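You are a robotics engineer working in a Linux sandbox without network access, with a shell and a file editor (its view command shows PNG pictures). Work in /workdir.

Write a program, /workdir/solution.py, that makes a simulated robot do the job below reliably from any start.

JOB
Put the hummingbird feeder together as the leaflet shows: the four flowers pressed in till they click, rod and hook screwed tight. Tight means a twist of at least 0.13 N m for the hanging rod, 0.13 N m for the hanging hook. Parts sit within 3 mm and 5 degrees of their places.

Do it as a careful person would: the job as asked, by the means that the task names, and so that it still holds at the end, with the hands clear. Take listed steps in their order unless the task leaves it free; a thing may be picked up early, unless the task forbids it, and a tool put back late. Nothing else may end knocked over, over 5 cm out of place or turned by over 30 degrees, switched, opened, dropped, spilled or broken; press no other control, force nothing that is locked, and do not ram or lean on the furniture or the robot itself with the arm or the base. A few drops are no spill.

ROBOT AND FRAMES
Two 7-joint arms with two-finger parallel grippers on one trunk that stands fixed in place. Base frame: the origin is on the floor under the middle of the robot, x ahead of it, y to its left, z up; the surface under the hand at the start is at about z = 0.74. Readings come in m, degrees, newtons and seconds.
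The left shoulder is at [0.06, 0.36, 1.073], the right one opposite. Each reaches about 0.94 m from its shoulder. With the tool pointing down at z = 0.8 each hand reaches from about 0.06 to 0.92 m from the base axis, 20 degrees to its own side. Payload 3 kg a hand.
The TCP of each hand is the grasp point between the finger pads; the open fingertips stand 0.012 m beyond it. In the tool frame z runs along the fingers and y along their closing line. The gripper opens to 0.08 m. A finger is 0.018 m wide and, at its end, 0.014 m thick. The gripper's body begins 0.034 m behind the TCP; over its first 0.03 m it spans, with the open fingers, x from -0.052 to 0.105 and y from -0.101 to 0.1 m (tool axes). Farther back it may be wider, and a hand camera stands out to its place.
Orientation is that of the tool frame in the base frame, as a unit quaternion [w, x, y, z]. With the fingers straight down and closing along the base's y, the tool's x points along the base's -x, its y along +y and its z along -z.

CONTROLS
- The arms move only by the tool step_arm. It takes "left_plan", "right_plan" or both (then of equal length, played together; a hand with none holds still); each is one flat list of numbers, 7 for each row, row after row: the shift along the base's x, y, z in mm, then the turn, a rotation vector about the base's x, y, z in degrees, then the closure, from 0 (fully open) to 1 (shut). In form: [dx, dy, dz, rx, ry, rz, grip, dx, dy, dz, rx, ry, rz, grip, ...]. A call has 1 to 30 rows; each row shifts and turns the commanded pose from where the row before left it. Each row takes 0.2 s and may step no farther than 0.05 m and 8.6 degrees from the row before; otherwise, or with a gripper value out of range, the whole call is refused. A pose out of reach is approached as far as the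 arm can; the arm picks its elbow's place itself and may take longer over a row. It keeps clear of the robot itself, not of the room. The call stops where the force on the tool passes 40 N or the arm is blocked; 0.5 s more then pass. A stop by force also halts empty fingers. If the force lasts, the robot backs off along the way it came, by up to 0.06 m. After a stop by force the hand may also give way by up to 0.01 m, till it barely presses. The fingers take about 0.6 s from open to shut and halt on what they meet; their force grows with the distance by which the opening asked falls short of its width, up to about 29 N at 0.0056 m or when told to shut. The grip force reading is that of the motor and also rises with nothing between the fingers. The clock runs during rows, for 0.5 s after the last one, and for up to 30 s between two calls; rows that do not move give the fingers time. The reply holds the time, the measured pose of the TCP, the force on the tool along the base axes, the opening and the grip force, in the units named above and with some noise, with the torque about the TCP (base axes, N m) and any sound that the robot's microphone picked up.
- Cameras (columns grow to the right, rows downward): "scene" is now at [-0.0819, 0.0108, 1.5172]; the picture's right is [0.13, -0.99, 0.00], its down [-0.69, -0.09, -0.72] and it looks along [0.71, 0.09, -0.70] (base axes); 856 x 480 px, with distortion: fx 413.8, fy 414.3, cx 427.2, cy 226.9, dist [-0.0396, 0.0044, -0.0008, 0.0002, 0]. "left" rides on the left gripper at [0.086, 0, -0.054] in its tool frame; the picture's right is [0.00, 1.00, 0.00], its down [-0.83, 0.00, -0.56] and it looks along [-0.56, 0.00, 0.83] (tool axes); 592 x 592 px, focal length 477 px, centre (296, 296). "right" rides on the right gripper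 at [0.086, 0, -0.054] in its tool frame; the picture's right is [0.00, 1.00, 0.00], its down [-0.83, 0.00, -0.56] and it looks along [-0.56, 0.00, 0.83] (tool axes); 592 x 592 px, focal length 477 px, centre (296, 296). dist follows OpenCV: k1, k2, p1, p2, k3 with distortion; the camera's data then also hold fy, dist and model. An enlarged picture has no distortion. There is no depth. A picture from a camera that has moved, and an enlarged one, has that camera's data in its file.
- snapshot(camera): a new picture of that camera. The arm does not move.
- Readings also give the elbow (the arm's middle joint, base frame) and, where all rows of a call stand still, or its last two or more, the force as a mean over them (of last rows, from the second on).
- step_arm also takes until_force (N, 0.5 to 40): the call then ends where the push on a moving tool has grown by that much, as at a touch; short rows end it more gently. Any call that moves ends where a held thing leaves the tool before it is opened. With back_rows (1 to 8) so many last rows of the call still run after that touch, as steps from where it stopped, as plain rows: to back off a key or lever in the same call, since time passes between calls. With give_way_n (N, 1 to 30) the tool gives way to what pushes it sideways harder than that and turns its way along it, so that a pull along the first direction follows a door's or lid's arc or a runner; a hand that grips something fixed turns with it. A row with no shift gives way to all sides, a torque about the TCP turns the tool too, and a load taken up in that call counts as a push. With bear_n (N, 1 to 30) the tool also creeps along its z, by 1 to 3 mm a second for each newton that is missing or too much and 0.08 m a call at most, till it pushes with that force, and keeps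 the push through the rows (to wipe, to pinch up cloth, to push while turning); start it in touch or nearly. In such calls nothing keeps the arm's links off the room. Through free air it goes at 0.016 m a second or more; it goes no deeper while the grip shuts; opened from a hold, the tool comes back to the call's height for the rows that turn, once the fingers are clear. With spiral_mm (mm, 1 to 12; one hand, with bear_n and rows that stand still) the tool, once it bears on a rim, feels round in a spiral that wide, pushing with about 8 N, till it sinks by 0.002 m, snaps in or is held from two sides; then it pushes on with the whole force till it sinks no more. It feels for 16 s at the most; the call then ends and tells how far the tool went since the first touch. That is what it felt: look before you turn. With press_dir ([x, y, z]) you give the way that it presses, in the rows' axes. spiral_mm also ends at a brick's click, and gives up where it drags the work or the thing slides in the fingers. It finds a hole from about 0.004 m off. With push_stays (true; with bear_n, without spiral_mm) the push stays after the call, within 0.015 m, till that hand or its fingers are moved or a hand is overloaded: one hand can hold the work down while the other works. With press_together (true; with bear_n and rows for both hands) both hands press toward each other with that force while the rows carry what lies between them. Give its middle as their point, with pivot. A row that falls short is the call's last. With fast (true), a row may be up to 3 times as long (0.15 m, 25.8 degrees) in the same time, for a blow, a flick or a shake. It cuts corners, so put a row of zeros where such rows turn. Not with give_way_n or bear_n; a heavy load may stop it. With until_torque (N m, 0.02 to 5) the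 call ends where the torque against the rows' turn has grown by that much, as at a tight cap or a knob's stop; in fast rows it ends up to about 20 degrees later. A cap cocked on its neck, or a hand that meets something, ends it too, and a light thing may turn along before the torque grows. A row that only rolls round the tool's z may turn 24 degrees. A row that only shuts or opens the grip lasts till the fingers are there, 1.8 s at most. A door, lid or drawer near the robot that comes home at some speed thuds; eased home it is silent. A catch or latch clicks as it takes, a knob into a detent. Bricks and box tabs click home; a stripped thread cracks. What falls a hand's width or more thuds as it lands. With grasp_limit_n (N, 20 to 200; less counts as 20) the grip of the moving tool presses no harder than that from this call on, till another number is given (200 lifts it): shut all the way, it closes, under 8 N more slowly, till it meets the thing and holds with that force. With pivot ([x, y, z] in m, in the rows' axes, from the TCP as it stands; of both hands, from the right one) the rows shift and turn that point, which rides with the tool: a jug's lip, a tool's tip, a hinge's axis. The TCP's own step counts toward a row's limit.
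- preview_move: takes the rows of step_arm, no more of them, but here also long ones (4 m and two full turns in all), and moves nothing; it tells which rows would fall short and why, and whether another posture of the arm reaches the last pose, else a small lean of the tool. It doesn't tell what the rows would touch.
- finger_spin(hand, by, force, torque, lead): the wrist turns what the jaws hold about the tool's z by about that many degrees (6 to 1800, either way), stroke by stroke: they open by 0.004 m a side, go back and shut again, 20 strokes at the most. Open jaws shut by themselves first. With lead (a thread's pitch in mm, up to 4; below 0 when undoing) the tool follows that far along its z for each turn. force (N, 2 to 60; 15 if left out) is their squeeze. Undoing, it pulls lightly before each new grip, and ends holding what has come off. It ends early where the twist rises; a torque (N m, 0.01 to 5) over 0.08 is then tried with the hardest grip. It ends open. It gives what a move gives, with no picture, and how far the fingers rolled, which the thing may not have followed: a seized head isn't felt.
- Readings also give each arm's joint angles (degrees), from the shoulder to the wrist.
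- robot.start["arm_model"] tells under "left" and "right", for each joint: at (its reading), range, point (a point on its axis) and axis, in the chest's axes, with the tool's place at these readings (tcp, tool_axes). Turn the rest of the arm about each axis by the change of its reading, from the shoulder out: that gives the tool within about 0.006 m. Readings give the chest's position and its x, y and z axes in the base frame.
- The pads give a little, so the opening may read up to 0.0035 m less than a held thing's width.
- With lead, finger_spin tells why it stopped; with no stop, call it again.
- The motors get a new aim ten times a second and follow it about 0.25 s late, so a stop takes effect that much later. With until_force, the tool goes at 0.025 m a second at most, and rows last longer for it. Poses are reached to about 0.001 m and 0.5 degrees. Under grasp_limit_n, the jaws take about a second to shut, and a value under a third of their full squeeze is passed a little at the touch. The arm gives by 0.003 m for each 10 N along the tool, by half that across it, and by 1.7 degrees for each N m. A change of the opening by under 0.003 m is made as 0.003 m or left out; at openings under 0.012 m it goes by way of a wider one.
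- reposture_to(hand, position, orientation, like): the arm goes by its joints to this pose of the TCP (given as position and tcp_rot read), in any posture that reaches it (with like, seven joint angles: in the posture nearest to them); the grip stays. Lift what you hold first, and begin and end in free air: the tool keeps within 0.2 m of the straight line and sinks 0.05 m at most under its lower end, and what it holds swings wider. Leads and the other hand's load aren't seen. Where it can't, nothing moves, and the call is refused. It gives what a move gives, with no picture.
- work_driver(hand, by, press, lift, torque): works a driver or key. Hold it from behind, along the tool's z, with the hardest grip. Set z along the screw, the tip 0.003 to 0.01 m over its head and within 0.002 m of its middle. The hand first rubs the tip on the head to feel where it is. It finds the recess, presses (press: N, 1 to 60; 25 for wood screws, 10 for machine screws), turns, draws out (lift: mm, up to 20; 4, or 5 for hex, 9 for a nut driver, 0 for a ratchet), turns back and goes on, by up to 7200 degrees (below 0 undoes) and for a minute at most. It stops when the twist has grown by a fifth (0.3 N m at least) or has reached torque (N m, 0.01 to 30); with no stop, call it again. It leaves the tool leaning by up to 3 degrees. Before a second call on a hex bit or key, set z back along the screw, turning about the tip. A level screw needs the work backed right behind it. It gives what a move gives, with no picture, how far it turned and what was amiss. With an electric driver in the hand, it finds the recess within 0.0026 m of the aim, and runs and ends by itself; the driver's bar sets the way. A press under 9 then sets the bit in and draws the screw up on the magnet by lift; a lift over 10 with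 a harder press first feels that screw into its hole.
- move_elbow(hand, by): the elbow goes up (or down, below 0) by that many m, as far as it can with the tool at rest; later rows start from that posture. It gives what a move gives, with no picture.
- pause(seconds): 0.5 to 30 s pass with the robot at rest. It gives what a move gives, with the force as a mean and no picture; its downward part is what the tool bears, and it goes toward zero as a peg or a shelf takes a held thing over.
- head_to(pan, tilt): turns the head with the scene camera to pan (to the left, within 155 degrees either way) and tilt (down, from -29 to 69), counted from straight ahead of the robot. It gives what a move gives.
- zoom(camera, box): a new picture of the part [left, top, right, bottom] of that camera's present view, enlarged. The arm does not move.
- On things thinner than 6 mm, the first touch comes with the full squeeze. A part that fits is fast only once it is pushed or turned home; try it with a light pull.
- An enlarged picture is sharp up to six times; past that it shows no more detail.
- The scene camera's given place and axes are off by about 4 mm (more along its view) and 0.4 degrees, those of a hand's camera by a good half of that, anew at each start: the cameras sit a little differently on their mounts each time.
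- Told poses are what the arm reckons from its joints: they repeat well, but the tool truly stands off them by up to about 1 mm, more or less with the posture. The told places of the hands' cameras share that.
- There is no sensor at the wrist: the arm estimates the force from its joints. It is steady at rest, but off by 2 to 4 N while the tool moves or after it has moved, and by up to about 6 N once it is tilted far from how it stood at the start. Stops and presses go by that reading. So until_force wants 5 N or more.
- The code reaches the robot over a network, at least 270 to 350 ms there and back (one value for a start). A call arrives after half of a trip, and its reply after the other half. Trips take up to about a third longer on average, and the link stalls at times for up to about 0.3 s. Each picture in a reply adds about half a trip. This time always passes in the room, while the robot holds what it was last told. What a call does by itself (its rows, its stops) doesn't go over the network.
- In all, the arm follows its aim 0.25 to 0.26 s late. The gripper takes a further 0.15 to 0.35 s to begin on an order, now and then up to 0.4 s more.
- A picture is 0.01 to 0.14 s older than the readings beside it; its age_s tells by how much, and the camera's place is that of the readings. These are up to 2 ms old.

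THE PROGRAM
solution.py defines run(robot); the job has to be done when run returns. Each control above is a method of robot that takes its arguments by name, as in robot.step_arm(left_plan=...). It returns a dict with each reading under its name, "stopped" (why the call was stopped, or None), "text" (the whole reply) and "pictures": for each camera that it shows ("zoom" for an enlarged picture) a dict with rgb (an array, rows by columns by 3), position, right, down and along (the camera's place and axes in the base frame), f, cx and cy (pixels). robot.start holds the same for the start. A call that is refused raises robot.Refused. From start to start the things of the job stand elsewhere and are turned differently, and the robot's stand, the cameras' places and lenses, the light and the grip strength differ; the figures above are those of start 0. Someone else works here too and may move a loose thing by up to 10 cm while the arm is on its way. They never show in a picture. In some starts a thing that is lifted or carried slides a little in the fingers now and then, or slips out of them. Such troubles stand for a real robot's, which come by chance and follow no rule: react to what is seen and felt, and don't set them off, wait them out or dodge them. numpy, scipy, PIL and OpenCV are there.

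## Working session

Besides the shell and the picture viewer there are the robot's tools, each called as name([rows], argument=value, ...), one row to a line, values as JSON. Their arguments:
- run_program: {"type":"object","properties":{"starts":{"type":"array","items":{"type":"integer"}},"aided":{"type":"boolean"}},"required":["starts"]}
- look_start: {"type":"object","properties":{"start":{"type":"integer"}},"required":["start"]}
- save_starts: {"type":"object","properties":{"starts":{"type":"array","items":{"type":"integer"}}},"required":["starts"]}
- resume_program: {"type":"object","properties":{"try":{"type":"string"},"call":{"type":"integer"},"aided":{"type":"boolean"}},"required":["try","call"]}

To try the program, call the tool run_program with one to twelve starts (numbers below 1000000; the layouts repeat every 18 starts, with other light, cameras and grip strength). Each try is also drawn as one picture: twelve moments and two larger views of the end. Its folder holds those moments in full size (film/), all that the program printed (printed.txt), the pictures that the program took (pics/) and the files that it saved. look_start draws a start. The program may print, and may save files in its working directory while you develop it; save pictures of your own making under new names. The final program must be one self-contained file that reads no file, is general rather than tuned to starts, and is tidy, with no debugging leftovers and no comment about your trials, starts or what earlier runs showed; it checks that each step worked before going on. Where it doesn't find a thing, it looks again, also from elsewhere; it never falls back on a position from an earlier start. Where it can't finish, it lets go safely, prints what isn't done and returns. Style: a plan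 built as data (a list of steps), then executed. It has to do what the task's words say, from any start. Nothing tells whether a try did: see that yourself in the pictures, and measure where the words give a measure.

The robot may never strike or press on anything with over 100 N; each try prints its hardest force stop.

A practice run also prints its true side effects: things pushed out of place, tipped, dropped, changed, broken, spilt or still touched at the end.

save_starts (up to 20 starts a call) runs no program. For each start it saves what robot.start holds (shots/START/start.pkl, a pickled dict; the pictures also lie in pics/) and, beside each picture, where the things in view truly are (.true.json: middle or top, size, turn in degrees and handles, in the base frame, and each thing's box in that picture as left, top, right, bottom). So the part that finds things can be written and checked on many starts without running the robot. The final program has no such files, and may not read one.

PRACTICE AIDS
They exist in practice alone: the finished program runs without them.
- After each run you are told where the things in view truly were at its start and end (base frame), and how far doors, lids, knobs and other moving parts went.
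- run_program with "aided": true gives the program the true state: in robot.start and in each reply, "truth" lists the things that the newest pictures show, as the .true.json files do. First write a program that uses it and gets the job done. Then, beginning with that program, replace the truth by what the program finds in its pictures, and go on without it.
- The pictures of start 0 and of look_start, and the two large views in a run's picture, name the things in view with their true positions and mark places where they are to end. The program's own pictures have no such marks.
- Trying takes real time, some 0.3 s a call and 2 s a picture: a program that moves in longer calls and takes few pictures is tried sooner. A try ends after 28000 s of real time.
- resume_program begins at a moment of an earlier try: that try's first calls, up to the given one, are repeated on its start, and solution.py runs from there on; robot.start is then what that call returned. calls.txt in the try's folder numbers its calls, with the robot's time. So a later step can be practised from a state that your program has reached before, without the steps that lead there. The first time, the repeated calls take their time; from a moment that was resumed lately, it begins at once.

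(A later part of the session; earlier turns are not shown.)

```bash
cd /workdir; cat dev/p1_basics.py dev/p2_shapes.py dev/p4_arm.py
```

```text
"""Assembles the hummingbird feeder: dish, cover, four flowers, rod, ant moat, hook."""
import copy
from collections import Counter, namedtuple
from functools import cached_property
from itertools import product

import cv2
import numpy as np
from scipy import ndimage
from scipy.spatial import ConvexHull
from scipy.spatial.distance import cdist
from scipy.spatial.transform import Rotation as Rot

MM = 0.001
TABLE = 0.74
HANDS = ("left", "right")
X, Y, UP = np.eye(3)
DOWN = np.diag([-1., 1., -1.])


class Trouble(Exception):
    """A step did not work out."""


class NoRoom(Trouble):
    """There is no pose from which to do something."""


class Refusal(Trouble):
    """The robot did not accept a call."""


# ---------------------------------------------------------------- poses

def unit(v):
    return v / (np.linalg.norm(v, axis=-1, keepdims=True) + 1e-12)


def norm(v):
    return np.linalg.norm(v, axis=-1)


def turn(axis, degrees):
    return Rot.from_rotvec(np.multiply.outer(np.radians(degrees), axis)).as_matrix()


def angle(a, b):
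    return np.degrees(np.arccos(np.clip(np.sum(unit(a) * unit(b), -1), -1, 1)))


def heading(v):
    return np.degrees(np.arctan2(v[..., 1], v[..., 0]))


def wrapped(degrees, period=360):
    return (degrees + period / 2) % period - period / 2


def swing(a, b):
    """The shortest turn that brings direction a onto b."""
    axis = np.cross(a, b)
    return turn(unit(axis if norm(axis) > 1e-9 else np.cross(a, [.6, .8, .01])), angle(a, b))


def pose(p=(0, 0, 0), R=np.eye(3)):
    p, R = np.asarray(p, float), np.asarray(R, float)
    T = np.zeros(np.broadcast_shapes(p.shape[:-1], R.shape[:-2]) + (4, 4))
    T[..., :3, :3], T[..., :3, 3], T[..., 3, 3] = R, p, 1
    return T


def place(T):
    return T[..., :3, 3]


def axes(T):
    return T[..., :3, :3]


def axis(T):
    return T[..., :3, 2]


def inverse(T):
    return np.linalg.inv(T)


def carry(T, points):
    """Points given in the frame T, in the frame that T is given in."""
    points = np.asarray(points, float)
    if points.ndim == 1:
        return axes(T) @ points + place(T)
    return points @ np.swapaxes(axes(T), -1, -2) + place(T)[..., None, :]


def shifted(T, by):
    return pose(place(T) + by, axes(T))


def turned(T, R, about):
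    return pose(about + (R @ (place(T) - about)[..., None])[..., 0], R @ axes(T))


def upright(T):
    return pose(place(T), swing(axis(T), UP) @ axes(T))


def difference(a, b):
    """The shift (m) and the turn (rotation vector, degrees) from pose a to pose b."""
    return place(b) - place(a), Rot.from_matrix(axes(b) @ np.swapaxes(axes(a), -1, -2)).as_rotvec(degrees=True)


def skew(v):
    v = np.asarray(v, float)
    k = np.zeros(v.shape[:-1] + (3, 3))
    k[..., 0, 1], k[..., 0, 2], k[..., 1, 2] = -v[..., 2], v[..., 1], -v[..., 0]
    return k - np.swapaxes(k, -1, -2)


# ---------------------------------------------------------------- the parts, in mm, each standing on its own z axis

def circle(radius, z, centre=(0, 0), n=32):
    a = np.linspace(0, 2 * np.pi, n, endpoint=False)
    return np.c_[centre[0] + radius * np.cos(a), centre[1] + radius * np.sin(a), np.full(n, float(z))]


def lathe(*profile, centre=(0, 0), n=32):
    """A convex body of revolution from (radius, height) pairs."""
    return np.vstack([circle(r, z, centre, n) for r, z in profile])


def block(x, y, z):
    return np.array([(a, b, c) for a in x for b in y for c in z], float)


def wire(path, radius):
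    """Convex pieces of a round wire along a path."""
    path = np.asarray(path, float)
    along = unit(np.gradient(path, axis=0))
    rings = [p + circle(radius, 0, n=10) @ swing(UP, t).T for p, t in zip(path, along)]
    return [np.vstack(pair) for pair in zip(rings, rings[1:])]


def around(points, count):
    return [np.asarray(points, float) @ turn(UP, a).T for a in np.arange(count) * 360 / count]


def hole(radius, z, centre=(0, 0), feature="dark"):
    """The rim of a hole as a mark: points, outward directions, the way they face, feature."""
    return circle(radius, z, centre, 40), circle(1, 0, n=40), UP, feature


def line(start, end, outward, feature):
    return np.linspace(start, end, 24), np.tile(outward, (24, 1)), None, feature


def skin(piece, density):
    """Points strewn over the surface of a convex piece, `density` to the square metre."""
    faces = piece[ConvexHull(piece).simplices]
    areas = norm(np.cross(faces[:, 1] - faces[:, 0], faces[:, 2] - faces[:, 0])) / 2
    chance = np.random.default_rng(0)
    picked = chance.choice(len(faces), int(areas.sum() * density) + 1, p=areas / areas.sum())
    return np.einsum("nk,nkj->nj", chance.dirichlet((1, 1, 1), len(picked)), faces[picked])


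def thinned(points, spacing):
    return points[np.unique(np.round(points / spacing), axis=0, return_index=True)[1]]


class Shape:
    """Convex pieces that make up the outline, plus marks: further edges at which a feature drops.

    `repeat` is the turn about its axis after which it looks the same (0: any); `outline` is the feature
    that drops at its outline, if that is not its colour.
    """

    def __init__(self, name, colour, repeat, pieces, marks=(), outline=None):
        self.name, self.colour, self.repeat, self.outline = name, colour, repeat, outline or colour
        self.pieces = [np.asarray(p, float) * MM for p in pieces]
        self.marks = [(points * MM, *rest) for points, *rest in marks]
        self.corners = np.vstack(self.pieces or [mark[0] for mark in self.marks])
        self.height = self.corners[:, 2].max()
        self.middle = UP * self.height / 2
        self.radius = norm(self.corners - self.middle).max()

    @cached_property
    def cloud(self):
        return thinned(np.vstack([self.corners, *(skin(piece, 1e6) for piece in self.pieces)]), 2 * MM)

    @cached_property
    def sparse(self):
        return thinned(self.cloud, 8 * MM)


def flower_shape():
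    petal = np.vstack([circle(7.9, 12.8, (8.7, 0), 20), circle(2, 11, (6, 0), 8)])
    return Shape("flower", "yellow", 60, [lathe((8, 8.7), (8, 21.7), (6.7, 23)),
                                          lathe((3.55, 0), (4.4, 1.5), (4.4, 8.7)), *around(petal, 6)], [hole(3, 23)])


def rod_shape():
    return Shape("rod", "yellow", 0, [lathe((10.85, 0), (10.85, 2.7), (6.4, 5.6)), lathe((6.4, 5.6), (6.4, 14.5), (2.7, 19)),
                                      lathe((2.7, 19), (2.7, 127.8), (2, 129)),
                                      lathe((9.3, 75.9), (10.3, 76.9), (10.3, 93.1), (9.3, 94.1))], outline="brass")


def hook_shape():
    a = np.radians(np.linspace(-49, 172, 11))
    loop = np.c_[15 * np.cos(a), 0 * a, 43 + 15 * np.sin(a)]
    path = [(0, 0, 18), (0, 0, 24), *loop, (loop[-1, 0], 0, 40.4)]
    nut = lathe((9.9, 0), (10.9, 1), (10.9, 13), (9.9, 14), (2.5, 18))
    return Shape("hook", "yellow", 360, [nut, *wire(path, 2)], outline="brass")


def moat_shape():
    return Shape("moat", "red", 0, [lathe((21.2, 0), (23.65, 2.15), (25.15, 21), n=48), lathe((6.5, 0), (6.5, 24))],
                 [hole(3.5, 24), hole(22.85, 21)])


def cover_shape():
    perch = circle(93, 17, n=48)
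    spokes = around(wire([(74, 0, 7.1), (93, 0, 17)], 1.8)[0] @ turn(UP, 45).T, 4)
    return Shape("cover", "red", 90, [lathe((78, 0), (78, 7.5), (14.5, 14), n=64), lathe((14.5, 12), (14.5, 23), (13.5, 24)),
                                      *wire(np.vstack([perch, perch[:1]]), 2.45), *spokes],
                 [hole(4.55, 10.1, port, "dull") for port in PORTS])


def dish_shape():
    return Shape("dish", "pale", 0, [lathe((57.5, 0), (66.2, 5.1), (73.1, 19.5), (74.1, 34), n=64),
                                     lathe((6.75, 0), (6.75, 52), (4.75, 54)),
                                     lathe((2.9, 54), (2.9, 64))])


def board_shape():
    rims = [*around(block((-110, 110), (75, 80), (0, 14)), 2), *around(block((105, 110), (-80, 80), (0, 14)), 2)]
    pins = [lathe((2.3, 8), (2.3, top), centre=(x, 32), n=8) for x, top in ((-62, 26), (0, 20), (68, 20))]
    return Shape("board", "wood", 360, [block((-110, 110), (-80, 80), (0, 8)), *rims, block((-100, 100), (-50, -26), (8, 21)), *pins],
                 [hole(4.8, 21, (x, -38)) for x in (-75, -25, 25, 75)])


def pads_shape(opening):
    marks = []
    for side in (-1, 1):
        def at(x, y, z):
            return x, side * (opening / MM / 2 + y), z
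        marks += [line(at(7.5, 2, 10.5), at(7.5, 8, 10.5), UP, "pad"), line(at(-9, 2, -5.1), at(-9, 6, -5.1), -X, "pad"),
                  line(at(8.6, 9.3, -4), at(8.6, 9.3, 8), side * Y, "dark"),
                  line(at(7, 8.25, -5.1), at(-7, 8.25, -5.1), side * Y, "dark")]
    return Shape("pads", None, 360, [], marks)


PORTS = around((52, 0, 1.9), 4)
FLOWER, ROD, HOOK, MOAT = flower_shape(), rod_shape(), hook_shape(), moat_shape()
COVER, DISH, BOARD = cover_shape(), dish_shape(), board_shape()
FLIPS = {FLOWER: pose(UP * 25.6 * MM, turn(X, 180)), MOAT: pose(UP * 22 * MM, turn(X, 180))}


# ---------------------------------------------------------------- arms

ELBOW_UP = np.array([0., 15., 0., 110., 0., 65., -45.])


class Arm:
    """Kinematics of one arm, for whole batches of postures (degrees)."""

    def __init__(self, model, chest):
        self.at = np.array(model["at"], float)
        self.low, self.high = np.array(model["range"], float).T
        self.points = np.array(model["point"], float) + chest
        self.ways = unit(np.array(model["axis"], float))
        self.tool = pose(model["tcp"] + chest, Rot.from_matrix(np.transpose(model["tool_axes"])).as_matrix())

    def forward(self, q):
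        """The tool's poses, and a point and the axis of every joint."""
        angles = np.radians(np.atleast_2d(q) - self.at)
        n = len(angles)
        R, t = np.tile(np.eye(3), (n, 1, 1)), np.zeros((n, 3))
        points, ways = np.zeros((n, 7, 3)), np.zeros((n, 7, 3))
        for j in range(7):
            points[:, j], ways[:, j] = R @ self.points[j] + t, R @ self.ways[j]
            k, a = skew(self.ways[j]), angles[:, j, None, None]
            R = R @ (np.eye(3) + np.sin(a) * k + (1 - np.cos(a)) * (k @ k))
            t = points[:, j] - R @ self.points[j]
        return pose(t, R) @ self.tool, points, ways

    def solve(self, goals, seed, style=None):
        """Postures near the seeds or the style that reach the goals, and their room to the joint limits (below 0: none)."""
        goals = np.reshape(goals, (-1, 4, 4))
        q = np.array(np.broadcast_to(seed, (len(goals), 7)), float)
        weight = np.array([1, 1, 1, .3, .3, .3])
        for rest in range(8 if style is None else 45, -1, -1):
            tool, points, ways = self.forward(q)
            shift, spin = difference(tool, goals)
            error = np.hstack([shift, np.radians(spin)]) * weight
            J = np.swapaxes(np.concatenate([np.cross(ways, place(tool)[:, None] - points), ways], 2) * weight, 1, 2)
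            Jt = np.swapaxes(J, 1, 2)
            back = Jt @ np.linalg.inv(J @ Jt + 2e-4 * np.eye(6))
            step = np.degrees(back @ error[..., None])[..., 0]
            if rest > 8:
                wish = (style - q) * [.02, 0, .08, 0, .05, 0, 0] + 0.5 * (np.clip(q, self.low + 25, self.high - 25) - q)
                step += wish - (back @ (J @ wish[..., None]))[..., 0]
            step *= np.minimum(1, 15 / (np.abs(step).max(1, keepdims=True) + 1e-9))
            q = np.clip(q + step, self.low + 1, self.high - 1)
        room = np.minimum(np.minimum(q - self.low, self.high - q).min(1), np.minimum(q[:, 3] - 25, q[:, 5] - 8))
        return q, np.where(norm(error) < 1.5 * MM, room, -1.)

    def postures(self, goals):
        """A posture with the elbow up for every goal, and its room."""
        goals = np.reshape(goals, (-1, 4, 4))
        best, room = np.tile(ELBOW_UP, (len(goals), 1)), np.full(len(goals), -1.)
        for roll in (-45., -150., 60.):
            todo = np.flatnonzero(room < 20)
            if len(todo):
                q, new = self.solve(goals[todo], np.r_[ELBOW_UP[:6], roll], ELBOW_UP)
                better = new > room[todo]
                best[todo[better]], room[todo[better]] = q[better], new[better]
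        return best, room

    def spare(self, q):
        """How far the wrist can still turn the tool clockwise."""
        return self.high[6] - q[6] if self.ways[6] @ axis(self.tool) > 0 else q[6] - self.low[6]

    def balls(self, q):
        """For every posture, balls (centre, radius) that cover upper arm, elbow, forearm and wrist."""
        _, p, way = self.forward(q)
        forearm = way[:, 4] * np.sign(np.sum(way[:, 4] * (p[:, 3] - p[:, 5]), 1, keepdims=True))
        parts = [*((p[:, 0] + share * (p[:, 2] - p[:, 0]), .07) for share in (.4, .7, 1)),
                 *((p[:, 5] + forearm * length, .075) for length in (.08, .15, .22, .29, .36)),
                 *((p[:, 3] + way[:, 3] * side, .065) for side in (-.06, .06)),
                 *((p[:, 5] + way[:, 5] * side, .058) for side in (-.07, 0, .07))]
        return np.stack([balls(centres, radius) for centres, radius in parts], 1)


def balls(centres, radius):
    return np.c_[centres, np.full(len(centres), radius)]


def box(x, y, z):
    """Centre and half size of a box given by its spans in mm."""
    spans = np.array([x, y, z], float) * MM
    return spans.mean(1), np.abs(spans[:, 1] - spans[:, 0]) / 2


def box_around(points):
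    return box(*np.c_[points.min(0), points.max(0)] / MM)


def gripper_boxes(opening, shut=None):
    """The gripper in its tool frame: pads, shanks, body, camera, wrist; with `shut`, all that it sweeps in closing so far."""
    inner, outer = np.array([opening if shut is None else shut, opening]) / MM / 2
    return [*(box((-9, 9), (s * inner, s * (outer + 14)), (-6, 12)) for s in (-1, 1)),
            *(box((-11, 11), (s * (inner + 7), s * (outer + 26)), (-34, -6)) for s in (-1, 1)),
            box((-23, 23), (-103, 103), (-60, -34)), box((-33, 33), (-105, 105), (-110, -55)),
            box((-53, -25), (-19, 19), (-86, -45)), box((70, 110), (-17, 17), (-84, -44)),
            box((25, 80), (-8, 8), (-105, -68)), box((-48, 48), (-48, 48), (-250, -100)),
            box((-48, 48), (-95, 95), (-160, -105))]


def box_points(boxes, spacing=1.):
    """Points on the faces of boxes; at the widest spacing, their corners."""
    found = []
    for centre, half in boxes:
        shares = grid(*(np.linspace(-1, 1, int(2 * h / spacing) + 2) for h in half)).reshape(-1, 3)
        found.append(centre + half * shares[np.abs(shares).max(1) == 1])
    return np.vstack(found)


def box_gaps(poses, boxes, obstacles):
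    """For every pose of a tool, the least distance from its boxes to any of the balls."""
    gaps = np.ones(len(poses))
    radii = np.float32(obstacles[:, 3])
    for first in range(0, len(poses) if len(obstacles) else 0, 40):
        batch = slice(first, first + 40)
        local = np.ascontiguousarray(np.moveaxis(carry(inverse(poses[batch]), obstacles[:, :3]), -1, 0), np.float32)
        nearest = np.inf
        for centre, half in boxes:
            squares = sum(np.maximum(np.abs(along - float(c)) - float(h), 0) ** 2 for along, c, h in zip(local, centre, half))
            nearest = np.minimum(nearest, squares)
        gaps[batch] = (np.sqrt(nearest) - radii).min(1)
    return gaps


def ball_gaps(sets, obstacles):
    """For every set of balls, its least distance to the obstacles."""
    return np.array([(cdist(own[:, :3], obstacles[:, :3]) - own[:, 3:] - obstacles[:, 3]).min() for own in sets])
```

```bash
cd /workdir; cat dev/p3_vision.py
```

```text
# ---------------------------------------------------------------- pictures and model fitting

TABLE_HUE = np.array([1.37, 1, 0.75])


class View:
    """A picture, the pose of its camera (right, down, along) and what screens things from it."""

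    def __init__(self, picture, camera, screens=(), balance=1.):
        self.camera, self.screens = camera, list(screens)
        self.rgb, self.f = picture["rgb"] * np.float32(balance), picture["f"]
        self.centre = np.array([picture["cx"], picture["cy"]]) - 0.5
        self.size = np.array(self.rgb.shape[1::-1])
        self.features, self.nearest, self.cell = {}, None, 1

    @property
    def eye(self):
        return place(self.camera)

    def moved(self, shift):
        view = copy.copy(self)
        view.camera = shifted(self.camera, shift)
        return view

    def depth(self, points):
        return (points - self.eye) @ axis(self.camera)

    def project(self, points):
        local = (points - self.eye) @ axes(self.camera)
        return self.centre + self.f * local[..., :2] / np.maximum(local[..., 2:], 0.01)

    def inside(self, uv, margin=2):
        return np.all((uv >= margin) & (uv <= self.size - 1 - margin), -1)

    def among(self, things, colour, point):
        """This view with other things in it: they screen what lies behind them, and blur outlines of their own colour."""
        view = copy.copy(self)
        view.cell = max(2., 2.5 * MM * self.f / max(self.depth(point), 0.03))
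        view.nearest = np.full((2, *np.int32(self.size // view.cell + 1)), 9., np.float32)
        for thing in things:
            points = thing.cloud
            uv = self.project(points)
            keep = self.inside(uv, 0)
            cells, depth = tuple(np.int32(uv[keep] // view.cell).T), self.depth(points[keep])
            np.minimum.at(view.nearest[0], cells, depth)
            np.minimum.at(view.nearest[1], cells, depth * (thing.shape.colour != colour))
        return view

    def hidden(self, points, outline=True, behind=9 * MM):
        """Which points lie outside the picture, behind another thing, or behind a box of a gripper."""
        uv = self.project(points)
        hidden = ~self.inside(uv, 3)
        if self.nearest is not None:
            cells = np.int32(np.clip(uv, 0, self.size - 1) // self.cell)
            hidden |= self.nearest[int(outline), cells[:, 0], cells[:, 1]] < self.depth(points) - behind
        for frame, half in self.screens:
            hidden |= blocked(self.eye, points, frame, half)
        return hidden

    def feature(self, name):
        """A picture in which the named colour is high; about 1 on a part and 0 on the table."""
        if name not in self.features:
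            r, g, b = cv2.split(cv2.GaussianBlur(self.rgb, (0, 0), 1.5 if name == "wood" else 0.8))
            if name == "yellow":
                value = (np.minimum(r, g) - b) / np.sqrt(g + b + 30) / 2.5 - 0.8
            elif name == "brass":
                value = np.maximum(self.feature("yellow"), np.log((g + 4) / (b + 4)) / 0.6 - 0.75)
            elif name == "red":
                value = (r - 2 * g + b) / np.sqrt(r + g + 30) / 5 - 0.25
            elif name == "wood":
                value = np.minimum(np.log((g + 6) ** 2 / (r + 6) / (b + 6)) / 0.15 + 0.3, 1.3)
            elif name == "pale":
                value = np.log((b + 10) / (r + 10)) / 0.4 + np.log(b + 10) / 1.5 - 1.6
            elif name == "pad":
                value = np.log(b + 10) - 1.7 * np.log(r + 10)
            elif name == "dull":
                value = -np.log(np.maximum(r - g, 0) + 15)
            else:
                value = -np.log(r + g + b + 15)
            self.features[name] = value
        return self.features[name]

    def sample(self, picture, uv):
        uv = uv.astype(np.float32)
        return cv2.remap(picture, uv[..., 0], uv[..., 1], cv2.INTER_LINEAR, borderMode=cv2.BORDER_REPLICATE)

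    def shows(self, colour, spots):
        """How much of a colour shows at rows of points in space; not a number where they are hidden."""
        values = np.clip(self.sample(self.feature(colour), self.project(spots)), 0, 0.6)
        return np.where(self.hidden(spots.reshape(-1, 3)).reshape(values.shape), np.nan, values)

    def mask(self, colour, grown):
        """Where the picture has that colour, grown by so many pixels."""
        return cv2.dilate(np.uint8(self.feature(colour) > 0.33), disc(grown))


def disc(radius):
    return cv2.getStructuringElement(cv2.MORPH_ELLIPSE, (2 * int(round(radius)) + 1,) * 2)


def blocked(eye, points, frame, half):
    """Which lines of sight pass through a box."""
    start, way = carry(inverse(frame), eye), (points - eye) @ axes(frame)
    way[np.abs(way) < 1e-9] = 1e-9
    a, b = (-half - start) / way, (half - start) / way
    enter, leave = np.minimum(a, b).max(1), np.maximum(a, b).min(1)
    return (enter < leave) & (enter > 0) & (enter < 1)


def silhouette(shape, T, view):
    """The mask that a shape covers, and the hull of each piece (corners in space, corners in the picture)."""
    mask, hulls = np.zeros(view.size[::-1], np.uint8), []
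    for piece in shape.pieces:
        points = carry(T, piece)
        uv = np.clip(view.project(points), -9000, 9000)
        order = cv2.convexHull(uv.astype(np.float32), returnPoints=False)[:, 0]
        cv2.fillConvexPoly(mask, np.round(uv[order] * 16).astype(np.int32), 1, cv2.LINE_8, 4)
        hulls.append((points[order], uv[order]))
    return mask, hulls


def along_loop(points, uv, spacing):
    """Evenly spaced points of a closed convex line, with their outward normals in the picture."""
    steps = np.roll(uv, -1, 0) - uv
    lengths = norm(steps) + 1e-9
    ends = np.cumsum(lengths)
    at = np.arange(spacing / 2, ends[-1], max(spacing, ends[-1] / 600))
    i = np.searchsorted(ends, at)
    share = ((at - ends[i]) / lengths[i] + 1)[:, None]
    normals = unit(steps[i][:, ::-1] * [1, -1])
    normals *= np.sign(np.sum(normals * (uv[i] - uv.mean(0))))
    return points[i] + share * (np.roll(points, -1, 0) - points)[i], normals


def edges(shape, T, view):
    """The visible edges of a shape as (points, normals, feature)."""
    groups = []
    if shape.pieces:
        mask, hulls = silhouette(shape, T, view)
        spacing = np.clip(np.sqrt(mask.sum()) / 40, 2, 7)
        points, normals = map(np.vstack, zip(*(along_loop(*hull, spacing) for hull in hulls)))
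        beyond = np.clip(np.round(view.project(points) + 2 * normals).astype(int), 0, view.size - 1)
        free = mask[beyond[:, 1], beyond[:, 0]] == 0
        groups.append((points[free], normals[free], shape.outline))
    for points, outward, facing, feature in shape.marks:
        points = carry(T, points)
        if facing is None or unit(view.eye - points[0]) @ axes(T) @ facing > 0.3:
            uv = view.project(points)
            normals = unit(np.gradient(uv, axis=0)[:, ::-1] * [1, -1])
            out = view.project(points + outward @ axes(T).T * MM) - uv
            groups.append((points, normals * np.sign(np.sum(normals * out, 1, keepdims=True)), feature))
    for points, normals, feature in groups:
        keep = ~view.hidden(points, feature == shape.outline)
        if keep.any():
            yield points[keep], normals[keep], feature


def find_edges(view, feature, uv, normals, reach):
    """How far along each normal the feature drops (pixels), and how clearly."""
    step = max(0.7, reach / 10)
    at = np.arange(-14, 15) * step
    values = view.sample(view.feature(feature), uv[:, None] + at[:, None] * normals[:, None])
    if feature in ("yellow", "brass", "red"):
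        values = np.tanh(1.5 * (values - 0.4)) / 1.5
    kernel = np.array([.25, .4, .35, 0, -.35, -.4, -.25])
    drop = np.lib.stride_tricks.sliding_window_view(values, 7, axis=1) @ kernel
    at = at[3:-3]
    best = np.argmax((drop * np.exp(-0.5 * (at / (9 * step)) ** 2))[:, 1:-1], 1) + 1
    rows = np.arange(len(uv))
    a, b, c = drop[rows, best - 1], drop[rows, best], drop[rows, best + 1]
    fraction = np.clip((a - c) / (2 * np.minimum(a - 2 * b + c, -1e-6)), -1, 1)
    return at[best] + fraction * step, np.clip((b - 0.06) / 0.2, 0, 1)


def match(shape, T, view, reach):
    """Edge points of the shape, the direction in space that each one measures, its miss (m), its clearness."""
    found = []
    for points, normals, feature in edges(shape, T, view):
        uv, scale = view.project(points), view.depth(points) / view.f
        offset, clear = find_edges(view, feature, uv, normals, reach / scale.mean())
        slope = np.sum(normals * (uv - view.centre), 1) / view.f
        found.append((points, np.c_[normals, -slope] @ axes(view.camera).T, offset * scale, clear))
    return [np.concatenate(column) for column in zip(*found)]


Fit = namedtuple("Fit", "pose score support views")
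FREE = (10, 10, 10, 30, 30, 30)
STANDING = (10, 10, 0.1, 0.1, 0.1, 30)
FINE = (4, 3, 2, 1.5, 1, 0.7, 0.7)
COARSE = (10, 7, 5, 3, 2, 1.5, 1.5)


def fit_together(shapes, starts, view_sets, doubts, reaches=FINE, slack=1.):
    """Refines the poses of shapes on their edges in the same views. A doubt (mm, degrees) ties each to its start.

    Each camera may be off by `slack` (mm); the views come back with that taken out.
    The score is the share of the visible outline that lies on a clear edge; the support is hits less misses.
    """
    poses, own = list(starts), 6 * len(shapes)
    offsets = np.zeros((len(view_sets[0]), 3))
    spread = np.r_[np.ravel(np.multiply(doubts, [MM] * 3 + [np.radians(1)] * 3)),
                   np.repeat(np.broadcast_to(slack, len(offsets)), 3) * MM]
    for reach in np.array(reaches) * MM:
        middles = [carry(T, shape.middle) for shape, T in zip(shapes, poses)]
        back = [np.r_[carry(start, shape.middle) - middle, np.radians(difference(T, start)[1])]
                for shape, start, T, middle in zip(shapes, starts, poses, middles)]
        H, g, hits = np.diag(spread ** -2), np.r_[np.ravel(back), -offsets.ravel()] / spread ** 2, [[] for _ in shapes]
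        for k, i in np.ndindex(len(shapes), len(offsets)):
            view = view_sets[k][i].moved(offsets[i])
            found = match(shapes[k], poses[k], view, reach)
            if not found or len(found[0]) < 20:
                continue
            points, way, miss, clear = found
            pixel = view.depth(middles[k]) / view.f
            weight = clear / (1 + (miss / max(0.35 * reach, pixel)) ** 2) ** 2
            weight *= 40 / max(len(miss), 80) / max(0.15 * MM, 0.15 * reach, pixel) ** 2
            J = np.zeros((len(way), len(g)))
            J[:, 6 * k:6 * k + 6] = np.c_[way, np.cross(points - middles[k], way)]
            J[:, own + 3 * i:own + 3 * i + 3] = -way
            H += J.T @ (J * weight[:, None])
            g += J.T @ (miss * weight)
            hits[k].extend(clear * (np.abs(miss) < max(0.5 * MM, 1.3 * pixel)))
        step = np.linalg.solve(H, g)
        poses = [shifted(turned(T, Rot.from_rotvec(by[3:]).as_matrix(), middle), by[:3])
                 for T, middle, by in zip(poses, middles, step[:own].reshape(-1, 6))]
        offsets = offsets + step[own:].reshape(-1, 3)
    return [Fit(T, sum(hit) / max(len(hit), 1), 2 * sum(hit) - len(hit) if hit else -np.inf,
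                [view.moved(by) for view, by in zip(views, offsets)]) for T, hit, views in zip(poses, hits, view_sets)]


def fit(shape, start, views, doubt=FREE, **options):
    return fit_together([shape], [start], [views], [doubt], **options)[0]


def best_fit(shape, starts, views, *how, **options):
    return max((fit(shape, start, views, *how, **options) for start in starts), key=lambda found: found.support)


# ---------------------------------------------------------------- finding parts whose place is not known

def grid(*spans):
    return np.stack(np.meshgrid(*spans, indexing="ij"), -1)


def flat_guesses(shape, views, centre, floor):
    """Poses of a big part that stands at a known height, from where its outline parts its colour from the rest."""
    step, plate = 3 * MM, shape.pieces[0]
    level = floor + plate[np.argmax(norm(plate[:, :2]) + 0.01 * plate[:, 2]), 2]
    spots = grid(np.arange(0.38, 1.05, step), centre[1] + np.arange(-0.42, 0.42, step), [level])[:, :, 0]
    picture = np.zeros(spots.shape[:2], np.float32)
    for view in views:
        values = view.sample(view.feature(shape.colour), view.project(spots))
        seen = ~view.hidden(spots.reshape(-1, 3)).reshape(values.shape)
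        picture += seen * np.clip(values - np.median(values[seen]), 0, 1)
    best = (-np.inf, None, None)
    for yaw in np.arange(0, 180 if shape is BOARD else 1, 3):
        outline = cv2.convexHull(np.int32(np.round((plate @ turn(UP, yaw).T)[:, 1::-1] / step) + 55))
        mask = cv2.fillConvexPoly(np.zeros((111, 111), np.float32), outline, 1)
        inner, outer = mask - cv2.erode(mask, disc(6)), cv2.dilate(mask, disc(4)) - mask
        response = cv2.filter2D(picture, -1, inner / inner.sum() - outer / outer.sum(), borderType=cv2.BORDER_CONSTANT)
        if response.max() > best[0]:
            best = response.max(), spots.reshape(-1, 3)[np.argmax(response)], yaw
    spins = {BOARD: (0, 180), COVER: range(0, 90, 10)}.get(shape, (0,))
    return [pose([*best[1][:2], floor], turn(UP, best[2] + spin)) for spin in spins]


def lumps(colour, views, centre, known):
    """Point sets in space that have the colour in all views and belong to no known thing; tall or big ones first."""
    spots = grid(np.arange(0.44, 0.97, 4 * MM), centre[1] + np.arange(-0.36, 0.36, 4 * MM), np.arange(TABLE + 2 * MM, 0.89, 4 * MM))
    full = np.ones(spots.shape[:3], bool)
    for view in views:
        mask = view.mask(colour, 2)
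        for thing in known:
            if thing.shape.colour == colour:
                mask &= 1 - cv2.dilate(silhouette(thing.shape, thing.pose, view)[0], disc(5))
        uv = np.int32(np.clip(view.project(spots[full]) + 0.5, 0, view.size - 1))
        full[full] = (mask[uv[:, 1], uv[:, 0]] > 0) & view.inside(uv)
    labels = ndimage.label(full, np.ones((3, 3, 3)))[0]
    found = [spots[box][labels[box] == i + 1] for i, box in enumerate(ndimage.find_objects(labels))]
    found = [p for p in found if len(p) > 40 and p[:, 2].min() < TABLE + 0.07 and np.ptp(p, axis=0).max() < 0.19]
    return sorted(found, key=lambda p: (np.ptp(p[:, 2]) < 0.1, p[:, 2].min() > TABLE + 0.02, -len(p)))


def orientations(shape):
    """Orientations that cover all the ways in which a shape may lie."""
    count = 1200 if shape is ROD else 400
    z = np.linspace(1, -1, count)
    ways = turn(UP, np.arange(count) * 137.508) @ turn(Y, np.degrees(np.arccos(z)))
    return (ways[:, None] @ turn(UP, np.arange(0, max(shape.repeat, 1), 30))).reshape(-1, 3, 3)


def loose_guesses(shape, views, point, play=0.0225, count=8):
    """The poses near a point in which the shape covers most of its colour and least else, and by how much."""
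    cell, turns = 2.5 * MM, orientations(shape)
    half, slide = int(shape.radius / cell) + 1, int(play / cell)
    side, span = 2 * half + 1, np.arange(-half - slide, half + slide + 1) * cell
    points = thinned(shape.cloud - shape.middle, 2.2 * MM).astype(np.float32) / cell
    merit, frames, shifts = np.zeros(len(turns)), [], []
    for view in views:
        frame = (swing(axis(view.camera), point - view.eye) @ axes(view.camera))[:, :2]
        spots = point + grid(span, span) @ frame.T
        scale = view.f / view.depth(point)
        mask = cv2.blur(np.float32(view.mask(shape.colour, 1.1 * MM * scale)), (max(1, int(cell * scale)),) * 2)
        evidence = 1.7 * view.sample(mask, view.project(spots)) - 0.7
        evidence[view.hidden(spots.reshape(-1, 3), behind=0.03).reshape(evidence.shape)] = 0
        windows = np.lib.stride_tricks.sliding_window_view(evidence, (side, side)).reshape(-1, side * side)
        cells = np.int32(points @ np.float32(np.swapaxes(turns, 1, 2) @ frame) + half + 0.5)
        covered = np.zeros((len(turns), side * side), np.float32)
        np.put_along_axis(covered, cells[..., 0] * side + cells[..., 1], 1, 1)
        merits = covered @ windows.T
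        merit += merits.max(1)
        frames.append(frame.T)
        shifts.append((np.c_[np.divmod(merits.argmax(1), 2 * slide + 1)] - slide) * cell)
    frames, shifts = np.vstack(frames), np.hstack(shifts)
    offsets = shifts @ np.linalg.pinv(frames).T
    merit *= np.exp(-(norm(offsets @ frames.T - shifts) / (15 * MM)) ** 2)
    picked = []
    for i in np.argsort(-merit)[:300]:
        if len(picked) < count and all(angle(turns[i][:, 2], turns[j][:, 2]) > 15 or shape.repeat
                                       and angle(turns[i][:, 0], turns[j][:, 0]) > 20 for j in picked):
            picked.append(i)
    return merit.max(), [pose(point + offsets[i] - turns[i] @ shape.middle, turns[i]) for i in picked]


def recognise(shapes, views, point):
    """The thing of one of these shapes that lies near the point, or None."""
    guesses = {shape: loose_guesses(shape, views, point) for shape in shapes}
    for shape in sorted(guesses, key=lambda s: -guesses[s][0]):
        rough = [fit(shape, T, views, reaches=(5, 4, 3, 2, 1.5, 1)) for T in guesses[shape][1]]
        starts = [found.pose for found in sorted(rough, key=lambda found: -found.support)[:2]]
        if shape is FLOWER:
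            starts += [starts[0] @ pose(R=turn(UP, 30)), starts[0] @ FLIPS[shape]]
        found = best_fit(shape, starts, views)
        if shape in FLIPS:
            found = max(found, fit(shape, found.pose @ FLIPS[shape], views),
                        key=lambda way: way.support + (150 * knob_evidence(way) if shape is FLOWER else 0))
        if found.score > 0.55 and in_view(shape, found):
            return Thing(shape, crossing(found, views))


def knob_evidence(found):
    """A flower's outline can look alike from both ends: above 0 if its knob's hole shows dark where it should, below 0 if not."""
    evidence = 0
    bore, face = (carry(found.pose, np.array([circle(r, 23, n=16) for r in radii]) * MM) for radii in ((.5, 1, 1.5, 2), (4.5, 5.5)))
    for view in found.views:
        if unit(view.eye - place(found.pose)) @ axis(found.pose) > 0.6 and not view.hidden(bore[0], False).any():
            inner, outer = (view.sample(view.feature("dark"), view.project(points)) for points in (bore, face))
            evidence += np.clip(np.percentile(inner, 80) - np.median(outer) - 0.6, -0.5, 0.5)
    return evidence


def in_view(shape, found):
    """Whether most of a fitted shape lies within each of the pictures, and not behind the fingers."""
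    points = carry(found.pose, shape.sparse)
    return all(view.hidden(points, behind=1).mean() < 0.3 for view in found.views)


def crossing(found, views):
    """A fitted pose, moved to where the lines of sight from the unmoved cameras cross."""
    sideways = [-np.linalg.matrix_power(skew(unit(place(found.pose) - view.eye)), 2) for view in views]
    misses = [part @ (view.eye - moved.eye) for part, view, moved in zip(sideways, views, found.views)]
    return shifted(found.pose, np.linalg.solve(sum(sideways), sum(misses)))


def near_edge(picture):
    """The x of the table's near edge: where its lit top begins in the scene camera's picture."""
    xs = np.arange(0.36, 0.6, 2 * MM)
    spots = grid(xs, np.linspace(-0.15, 0.35, 60), [TABLE])[:, :, 0]
    local = (spots - picture["position"]) @ np.transpose([picture[way] for way in ("right", "down", "along")])
    uv = np.float32(picture["f"] * local[..., :2] / local[..., 2:] + [picture["cx"], picture["cy"]])
    red = np.log(cv2.remap(np.float32(picture["rgb"][..., 0]), uv[..., 0], uv[..., 1], cv2.INTER_LINEAR) + 10)
    return xs[np.argmax(np.median(red[3:] - red[:-3], 1)) + 2]


class Thing:
    def __init__(self, shape, T):
        self.shape, self.pose = shape, T

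    @property
    def cloud(self):
        return carry(self.pose, self.shape.cloud)

    @property
    def middle(self):
        return carry(self.pose, self.shape.middle)
```

```bash
cd /workdir; cat dev/p7_planner.py
```

```text
# ---------------------------------------------------------------- choosing grips, postures and paths

class Hold:
    """Grips on one section of a part, as poses of the TCP in the part's frame, and what they are good for.

    From a grip the part can be mounted, or passed to the other hand, or only be shifted to a better spot.
    """

    def __init__(self, use, width, play, grips, costs):
        self.use, self.grips, self.costs = use, grips, costs
        self.width, self.opening, self.least = width * MM, (width + play) * MM, max(width - 4.5, 1.5) * MM
        self.boxes = gripper_boxes(self.opening, self.width)


def across(use, width, play, level, tilts, below=False, spins=range(0, 360, 15), backs=(0, 2, 4), cost=0):
    """The jaws close across the part's axis; the fingers reach to `level` on it, from above or from below (mm)."""
    tilt, spin, back = grid(tilts, spins, backs).reshape(-1, 3).T
    R, side = turn(Y, tilt) @ DOWN, np.where(tilt < 0, -1, 1)
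    corner = np.outer(side * np.interp(np.abs(tilt), [0, 20, 45, 70, 90], [9, 4.5, 0.5, -4, -8]), X)
    offset = np.einsum("nij,nj->ni", R, np.c_[-9 * side, 0 * side, 12 + back])
    grips = pose(UP * level * MM, turn(UP, spin) @ turn(X, 180 * below)) @ pose((corner - offset) * MM, R)
    return Hold(use, width, play, grips, cost + 0.25 * back + (use == "mount") * (tilt / 55) ** 2)


def through_loop():
    """One finger dips into the hook's loop, and the jaws pinch the wire."""
    bearing, face, flip, tilt, lean, depth = grid(range(-50, 161, 10), (-90, 90), (90, 270), (-20, -10, 0, 10, 20),
                                                  (-12, 0, 12), (2, 3, 4)).reshape(-1, 6).T
    wires = pose(UP * 43 * MM, turn(Y, -bearing)) @ pose(X * 13.2 * MM, turn(X, face) @ turn(UP, flip))
    grips = wires @ pose(R=turn(Y, tilt) @ turn(X, lean)) @ pose(np.outer(depth - 12, UP) * MM)
    return Hold("shift", 7.6, 5.4, grips, 0.4 * (4.5 - depth) ** 2 + (tilt / 15) ** 2 + (lean / 12) ** 2)


def end_to_end():
    """The jaws close on the hook's foot and on the top of its loop."""
    spin, flip, lean, depth = grid(range(0, 360, 10), (90, 270), (-8, -4, 0, 4, 8), (2, 3.5, 5)).reshape(-1, 4).T
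    grips = pose(UP * 30 * MM, turn(UP, spin) @ turn(Y, 90) @ turn(UP, flip) @ turn(X, lean))
    return Hold("shift", 60, 7, grips @ pose(np.outer(12 - depth, UP) * MM, DOWN), 5 - depth / 2)


HOLDS = {
    DISH: [across("mount", 13.5, 16, 35.5, range(-30, 31, 10), backs=[0])],
    COVER: [across("mount", 29, 16, 15.5, range(-20, 21, 10), backs=[0])],
    FLOWER: [across("mount", 16, 8, 14.5, range(-30, 51, 10)),
             across("pass", 8.8, 8, 7.1, range(-60, 91, 10), below=True, backs=(0, 2)),
             across("shift", 16, 8, 14.5, (-90, -75, -60, -45, 60, 75, 90))],
    ROD: [across("mount", 20.7, 10, 86, [0], backs=[0]), across("pass", 5.4, 11, 38, (-90, -80, -70, -60)),
          across("shift", 20.7, 10, 80, (-30, -20, -10, 10, 20, 30, 40), backs=[0]),
          across("shift", 20.7, 10, 76, (-90, 90))],
    MOAT: [across("mount", 49.5, 10, 7, range(-30, 41, 10)), across("pass", 49.5, 10, 18, range(-40, 91, 10), below=True)],
    HOOK: [across("mount", 4, 12, 45, [0], spins=(0, 180), backs=[0]),
           across("pass", 21.8, 7, 0, (-90, -85), spins=range(0, 360, 10), backs=(0, 2, 4, 5)),
           across("pass", 21.8, 7, 14, (60, 70, 80), below=True, spins=range(0, 360, 10)),
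           across("pass", 21.8, 7, 8, (70, 80, 90), below=True, spins=range(0, 360, 6), cost=1.5),
           across("shift", 4, 12, 41.5, (-30, -15, 15, 30), spins=(0, 180), backs=[0]), through_loop(), end_to_end()],
}
TURNING = (HOLDS[ROD][0], HOLDS[HOOK][0])
DETOURS = {"mount": 0, "pass": 3, "shift": 9}
APPROACH = 0.05
PERCH = 0.096
AMPLE, SCANT = 0.035, 0.012
Option = namedtuple("Option", "cost index pose posture")
Pickup = namedtuple("Pickup", "cost hand thing hold grip use posture")
Meeting = namedtuple("Meeting", "cost giver taker hold grip")


def tightness(gaps, ample=6 * MM):
    """What it costs to pass that close to something."""
    return np.where(gaps > ample / 8, 6 * np.maximum(1 - gaps / ample, 0) ** 2, np.inf)


def raised(T, height):
    return shifted(T, np.multiply.outer(np.maximum(height - place(T)[..., 2], 0), UP))


def spun(poses, step=15):
    """The poses, each turned in steps about the vertical through it."""
    poses = np.reshape(poses, (-1, 1, 4, 4))
    return pose(place(poses), turn(UP, np.arange(0, 360, step)) @ axes(poses)).reshape(-1, 4, 4)


class Planner:
    """Picks the cheapest of many candidate poses; moves nothing."""

    def __init__(self, scene, hands):
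        self.scene, self.hands, self.misses = scene, hands, Counter()

    def other(self, hand):
        return self.hands[hand is self.hands[0]]

    def clearance(self, poses, costs, boxes, obstacles, ample=6 * MM):
        """The costs of the poses, with their nearness to the table and to the obstacles added."""
        costs = costs + tightness(self.scene.room(poses, boxes) * 1.5, ample)
        possible = np.isfinite(costs)
        costs[possible] += tightness(box_gaps(poses[possible], boxes, obstacles), ample)
        return costs

    def options(self, hand, poses, costs, links=None, shell=None):
        """The poses that the arm reaches, clear of another arm's links and shell; the cheapest first."""
        stretch = norm(place(backed(poses, 0.207)) - hand.arm.points[0])
        order = np.argsort(costs + np.maximum(stretch - 0.7, 0) * 20 + (stretch > 0.81) * 1e3)[:120]
        order = order[np.isfinite(costs[order])]
        if not len(order):
            return []
        q, room = hand.arm.postures(poses[order])
        total = costs[order] + np.where(room > 3, 25 / (np.abs(room) + 3), np.inf)
        if links is not None:
            gaps = ball_gaps(hand.arm.balls(q), np.vstack([links, shell]))
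            total += tightness(np.minimum(gaps, box_gaps(poses[order], hand.boxes(), links)) - 0.02, 0.05)
        return [Option(total[i], order[i], poses[order[i]], q[i]) for i in np.argsort(total) if np.isfinite(total[i])]

    def pickups(self, thing):
        """The best few ways for either hand to take a loose thing."""
        obstacles, own, found = self.scene.obstacles(thing.middle, but=thing), balls(thinned(thing.cloud, 3 * MM), 0), []
        for hold in HOLDS[thing.shape]:
            poses = thing.pose @ hold.grips
            slant = angle(axis(poses), -UP)
            costs = self.clearance(poses, np.where(slant < 78, hold.costs + (slant / 70) ** 2, np.inf), hold.boxes, obstacles)
            for moved, boxes, others in ((shifted(poses, UP * 0.02), hold.boxes, obstacles), (poses, hold.boxes[2:], own)):
                costs[np.isinf(self.clearance(moved, costs, boxes, others))] = np.inf
            costs += DETOURS[hold.use] + 3 * self.misses[hold]
            for hand in self.hands:
                found += [Pickup(best.cost, hand, thing, hold, hold.grips[best.index], hold.use, best.posture)
                          for best in self.options(hand, poses, costs)[:12:4]]
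        return found

    def pickup(self, things, seats):
        """The cheapest way to take one of the things; a grip from which it can't go on serves to shift it."""
        best = None
        for way in sorted((way for thing in things for way in self.pickups(thing)), key=lambda way: way.cost):
            if best and way.cost > best.cost - 1:
                break
            onward = (self.delivery(way.hand, way.thing, way.hold, inverse(way.grip), seats) if way.use == "mount" else
                      self.meeting(way.hand, way.thing.shape, way.hold, inverse(way.grip)) if way.use == "pass" else None)
            way = (way._replace(cost=way.cost + onward.cost) if onward else
                   way._replace(cost=way.cost + 2 + DETOURS["shift"] - DETOURS[way.use], use="shift"))
            best = min(best or way, way, key=lambda way: way.cost)
        return best

    def delivery(self, hand, thing, hold, seat, seats):
        """The best pose of the tool for setting a thing onto one of the seats; its camera looks toward the other hand."""
        poses = spun(seats) @ inverse(seat)
        costs = self.clearance(poses, 0.4 * (1 - hand.side * axes(poses)[:, 1, 0]), hold.boxes,
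                               self.scene.obstacles(place(seats).mean(0), but=thing))
        return min(self.options(hand, poses, costs), default=None,
                   key=lambda option: option.cost + (hold in TURNING) * max(240 - hand.arm.spare(option.posture), 0) / 25)

    def meeting(self, giver, shape, given, seat):
        """Poses in which the other hand can take the giver's load by its final hold."""
        taker, hold = self.other(giver), HOLDS[shape][0]
        fingers = balls(carry(inverse(seat), box_points(given.boxes, 5 * MM)), 0)
        grips = hold.grips[hold.costs < 0.01]
        beside = tightness(box_gaps(grips, hold.boxes, fingers) - 3 * MM, 8 * MM)
        if np.isinf(beside).all():
            return None
        azimuth, slant, spin, y, z = grid(taker.side * np.array([50, 90, 130]), (10, 40, 70, 100), range(0, 360, 30),
                                          (-0.15, -0.03), (0.9, 0.97, 1.04)).reshape(-1, 5).T
        parts = pose(np.c_[0 * y + self.scene.near + 0.18, y, z], turn(UP, azimuth) @ turn(Y, slant) @ turn(UP, spin))
        obstacles, poses = self.scene.obstacles()[::3], parts @ inverse(seat)
        costs = (z - 0.9) * 6 + (angle(axis(poses), -giver.side * Y - UP) / 60) ** 2 + (slant / 110) ** 2
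        costs[np.argsort(costs)[400:]] = np.inf
        costs = self.clearance(poses, costs, given.boxes, obstacles, 0.06)
        found = []
        for offer in self.options(giver, poses, costs)[:24:2]:
            takes = parts[offer.index] @ grips
            shell = balls(carry(offer.pose, box_points(given.boxes, 0.03)), 0)
            costs = self.clearance(takes, beside, hold.boxes, obstacles, 0.06)
            for take in self.options(taker, takes, costs, giver.arm.balls(offer.posture)[0], shell)[:1]:
                found.append(Meeting(offer.cost + take.cost, offer, take, hold, grips[take.index]))
        return min(found, key=lambda meeting: meeting.cost, default=None)

    def lookout(self, worker, points):
        """A pose from which the other hand's camera sees the points past the worker, across the worker's own view."""
        watcher, focus = self.other(worker), points.mean(0)
        azimuth, elevation, distance = grid(range(0, 360, 15), (18, 26, 36), (0.27, 0.34)).reshape(-1, 3).T
        R = tool(azimuth, elevation - 44)
        eyes = focus + turn(UP, azimuth) @ turn(Y, -elevation) @ X * distance[:, None]
        poses = np.concatenate([[watcher.pose], pose(eyes - R @ place(CAMERA), R)])
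        costs = self.clearance(poses, 0, gripper_boxes(WIDE), np.vstack([self.scene.obstacles()[::2], worker.shell()]), 0.07)
        screens, own = worker.screens()[4:], place(worker.pose @ CAMERA) - focus
        for i in np.flatnonzero(np.isfinite(costs)):
            camera = poses[i] @ CAMERA
            way = place(camera) - focus
            hidden = np.any([blocked(place(camera), points, *screen) for screen in screens], 0)
            costs[i] += (12 * hidden.mean() + ((angle(way, own) - 95) / 35) ** 2 + (angle(axis(camera), -way) / 22) ** 4
                         + 5 * norm(way) + ((angle(way, UP) - 62) / 15) ** 2 + 0.7 * (i > 0))
        options = self.options(watcher, poses, costs, worker.links(), worker.shell())
        return next((option for option in options[:12] if self.route(watcher, option.pose, option.posture, SCANT)), None)

    def stretch(self, spots):
        """How far spots on the table lie from the farther shoulder."""
        return np.max([norm((spots - hand.arm.points[0])[:, :2]) for hand in self.hands], 0)

    def workplace(self, start=None):
        """The best spot for the feeder; given a start, another one to which it can slide in a straight line."""
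        scene, spots = self.scene, self.scene.spots(np.arange(0, 0.24, 0.01))
        own = scene.feeder + [thing for thing in scene.loose
                              if thing.shape is DISH or start is not None and norm((thing.middle - start)[:2]) < 0.075]
        stretch = self.stretch(spots)
        merit = np.minimum(scene.gaps(spots, PERCH, own), 0.08) - 0.1 * stretch - np.maximum(stretch - 0.74, 0)
        if start is not None:
            gaps = np.array([scene.gaps(start + share * (spots - start), PERCH, own) for share in np.linspace(0, 1, 9)])
            merit -= (gaps.min(0) < np.minimum(gaps[0], 0.01) - 2 * MM) | (norm((spots - start)[:, :2]) < 0.04)
        return spots[np.argmax(merit)]

    def resting(self, hand):
        """The best pose of the tool for setting its load on the table: upright if the grip allows, else as it lay before."""
        thing, obstacles = hand.load, self.scene.obstacles()
        spots = self.scene.spots(np.arange(-0.3, 0.47, 0.02))
        costs = (tightness(self.scene.gaps(spots, thing.shape.radius), 0.09) + 30 * np.maximum(self.stretch(spots) - 0.7, 0)
                 + 3 * norm(spots[:, :2] - [0.62, 0]))
        best = np.argsort(costs)[:120:6]
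        for rest, drop in ((axes(upright(thing.pose)), 0), (hand.taken, 0), (hand.taken, 0.004), (hand.taken, 0.015)):
            lift = UP * (drop - (thing.shape.corners @ rest.T)[:, 2].min())
            poses = spun(pose(spots[best] + lift, rest), 20) @ inverse(hand.seat)
            for option in self.options(hand, poses, self.clearance(poses, np.repeat(costs[best], 18), hand.hold.boxes, obstacles)):
                return option

    def route(self, hand, goal, posture, ample=AMPLE):
        """Poses and postures by which the arm gets to the goal: straight out, across by its joints, straight in."""
        other, boxes = self.other(hand), hand.boxes()
        things, arm = self.scene.obstacles(but=hand.load), np.vstack([other.links(), other.shell()[::2]])

        def apart(postures):
            return np.minimum(box_gaps(hand.arm.forward(postures)[0], boxes, arm), ball_gaps(hand.arm.balls(postures), arm))

        least = min(apart(hand.joints)[0] - 2 * MM, 0.02)
        if apart(posture)[0] < least:
            return None
        exits, entries = ([T, backed(T, 0.08), shifted(T, hand.side * Y * 0.12), shifted(T, -X * 0.12)] for T in (hand.pose, goal))
        for entry, way_out, height in product(entries, exits, (0, 0.86, 0.92, 0.98, 1.05)):
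            ends = raised(np.array([way_out, entry]), height)
            q, room = hand.arm.solve(ends, [hand.joints, posture])
            if room[1] < 0:
                continue
            path = np.vstack([np.linspace(hand.joints, q[0], 7), np.linspace(*q, 35), np.linspace(q[1], posture, 7)])
            poses = hand.arm.forward(path)[0]
            way = np.r_[0, np.cumsum(norm(np.diff(carry(poses, box_points(boxes)), axis=0)).max(1))]
            gaps = np.minimum(box_gaps(poses, boxes, things), self.scene.room(poses, boxes))
            need = np.minimum(np.minimum(gaps[0] + 3 * ample * way, gaps[-1] + 3 * ample * (way[-1] - way)), ample) - 2 * MM
            if np.all(gaps >= need) and apart(path).min() > least:
                return ends, q
```

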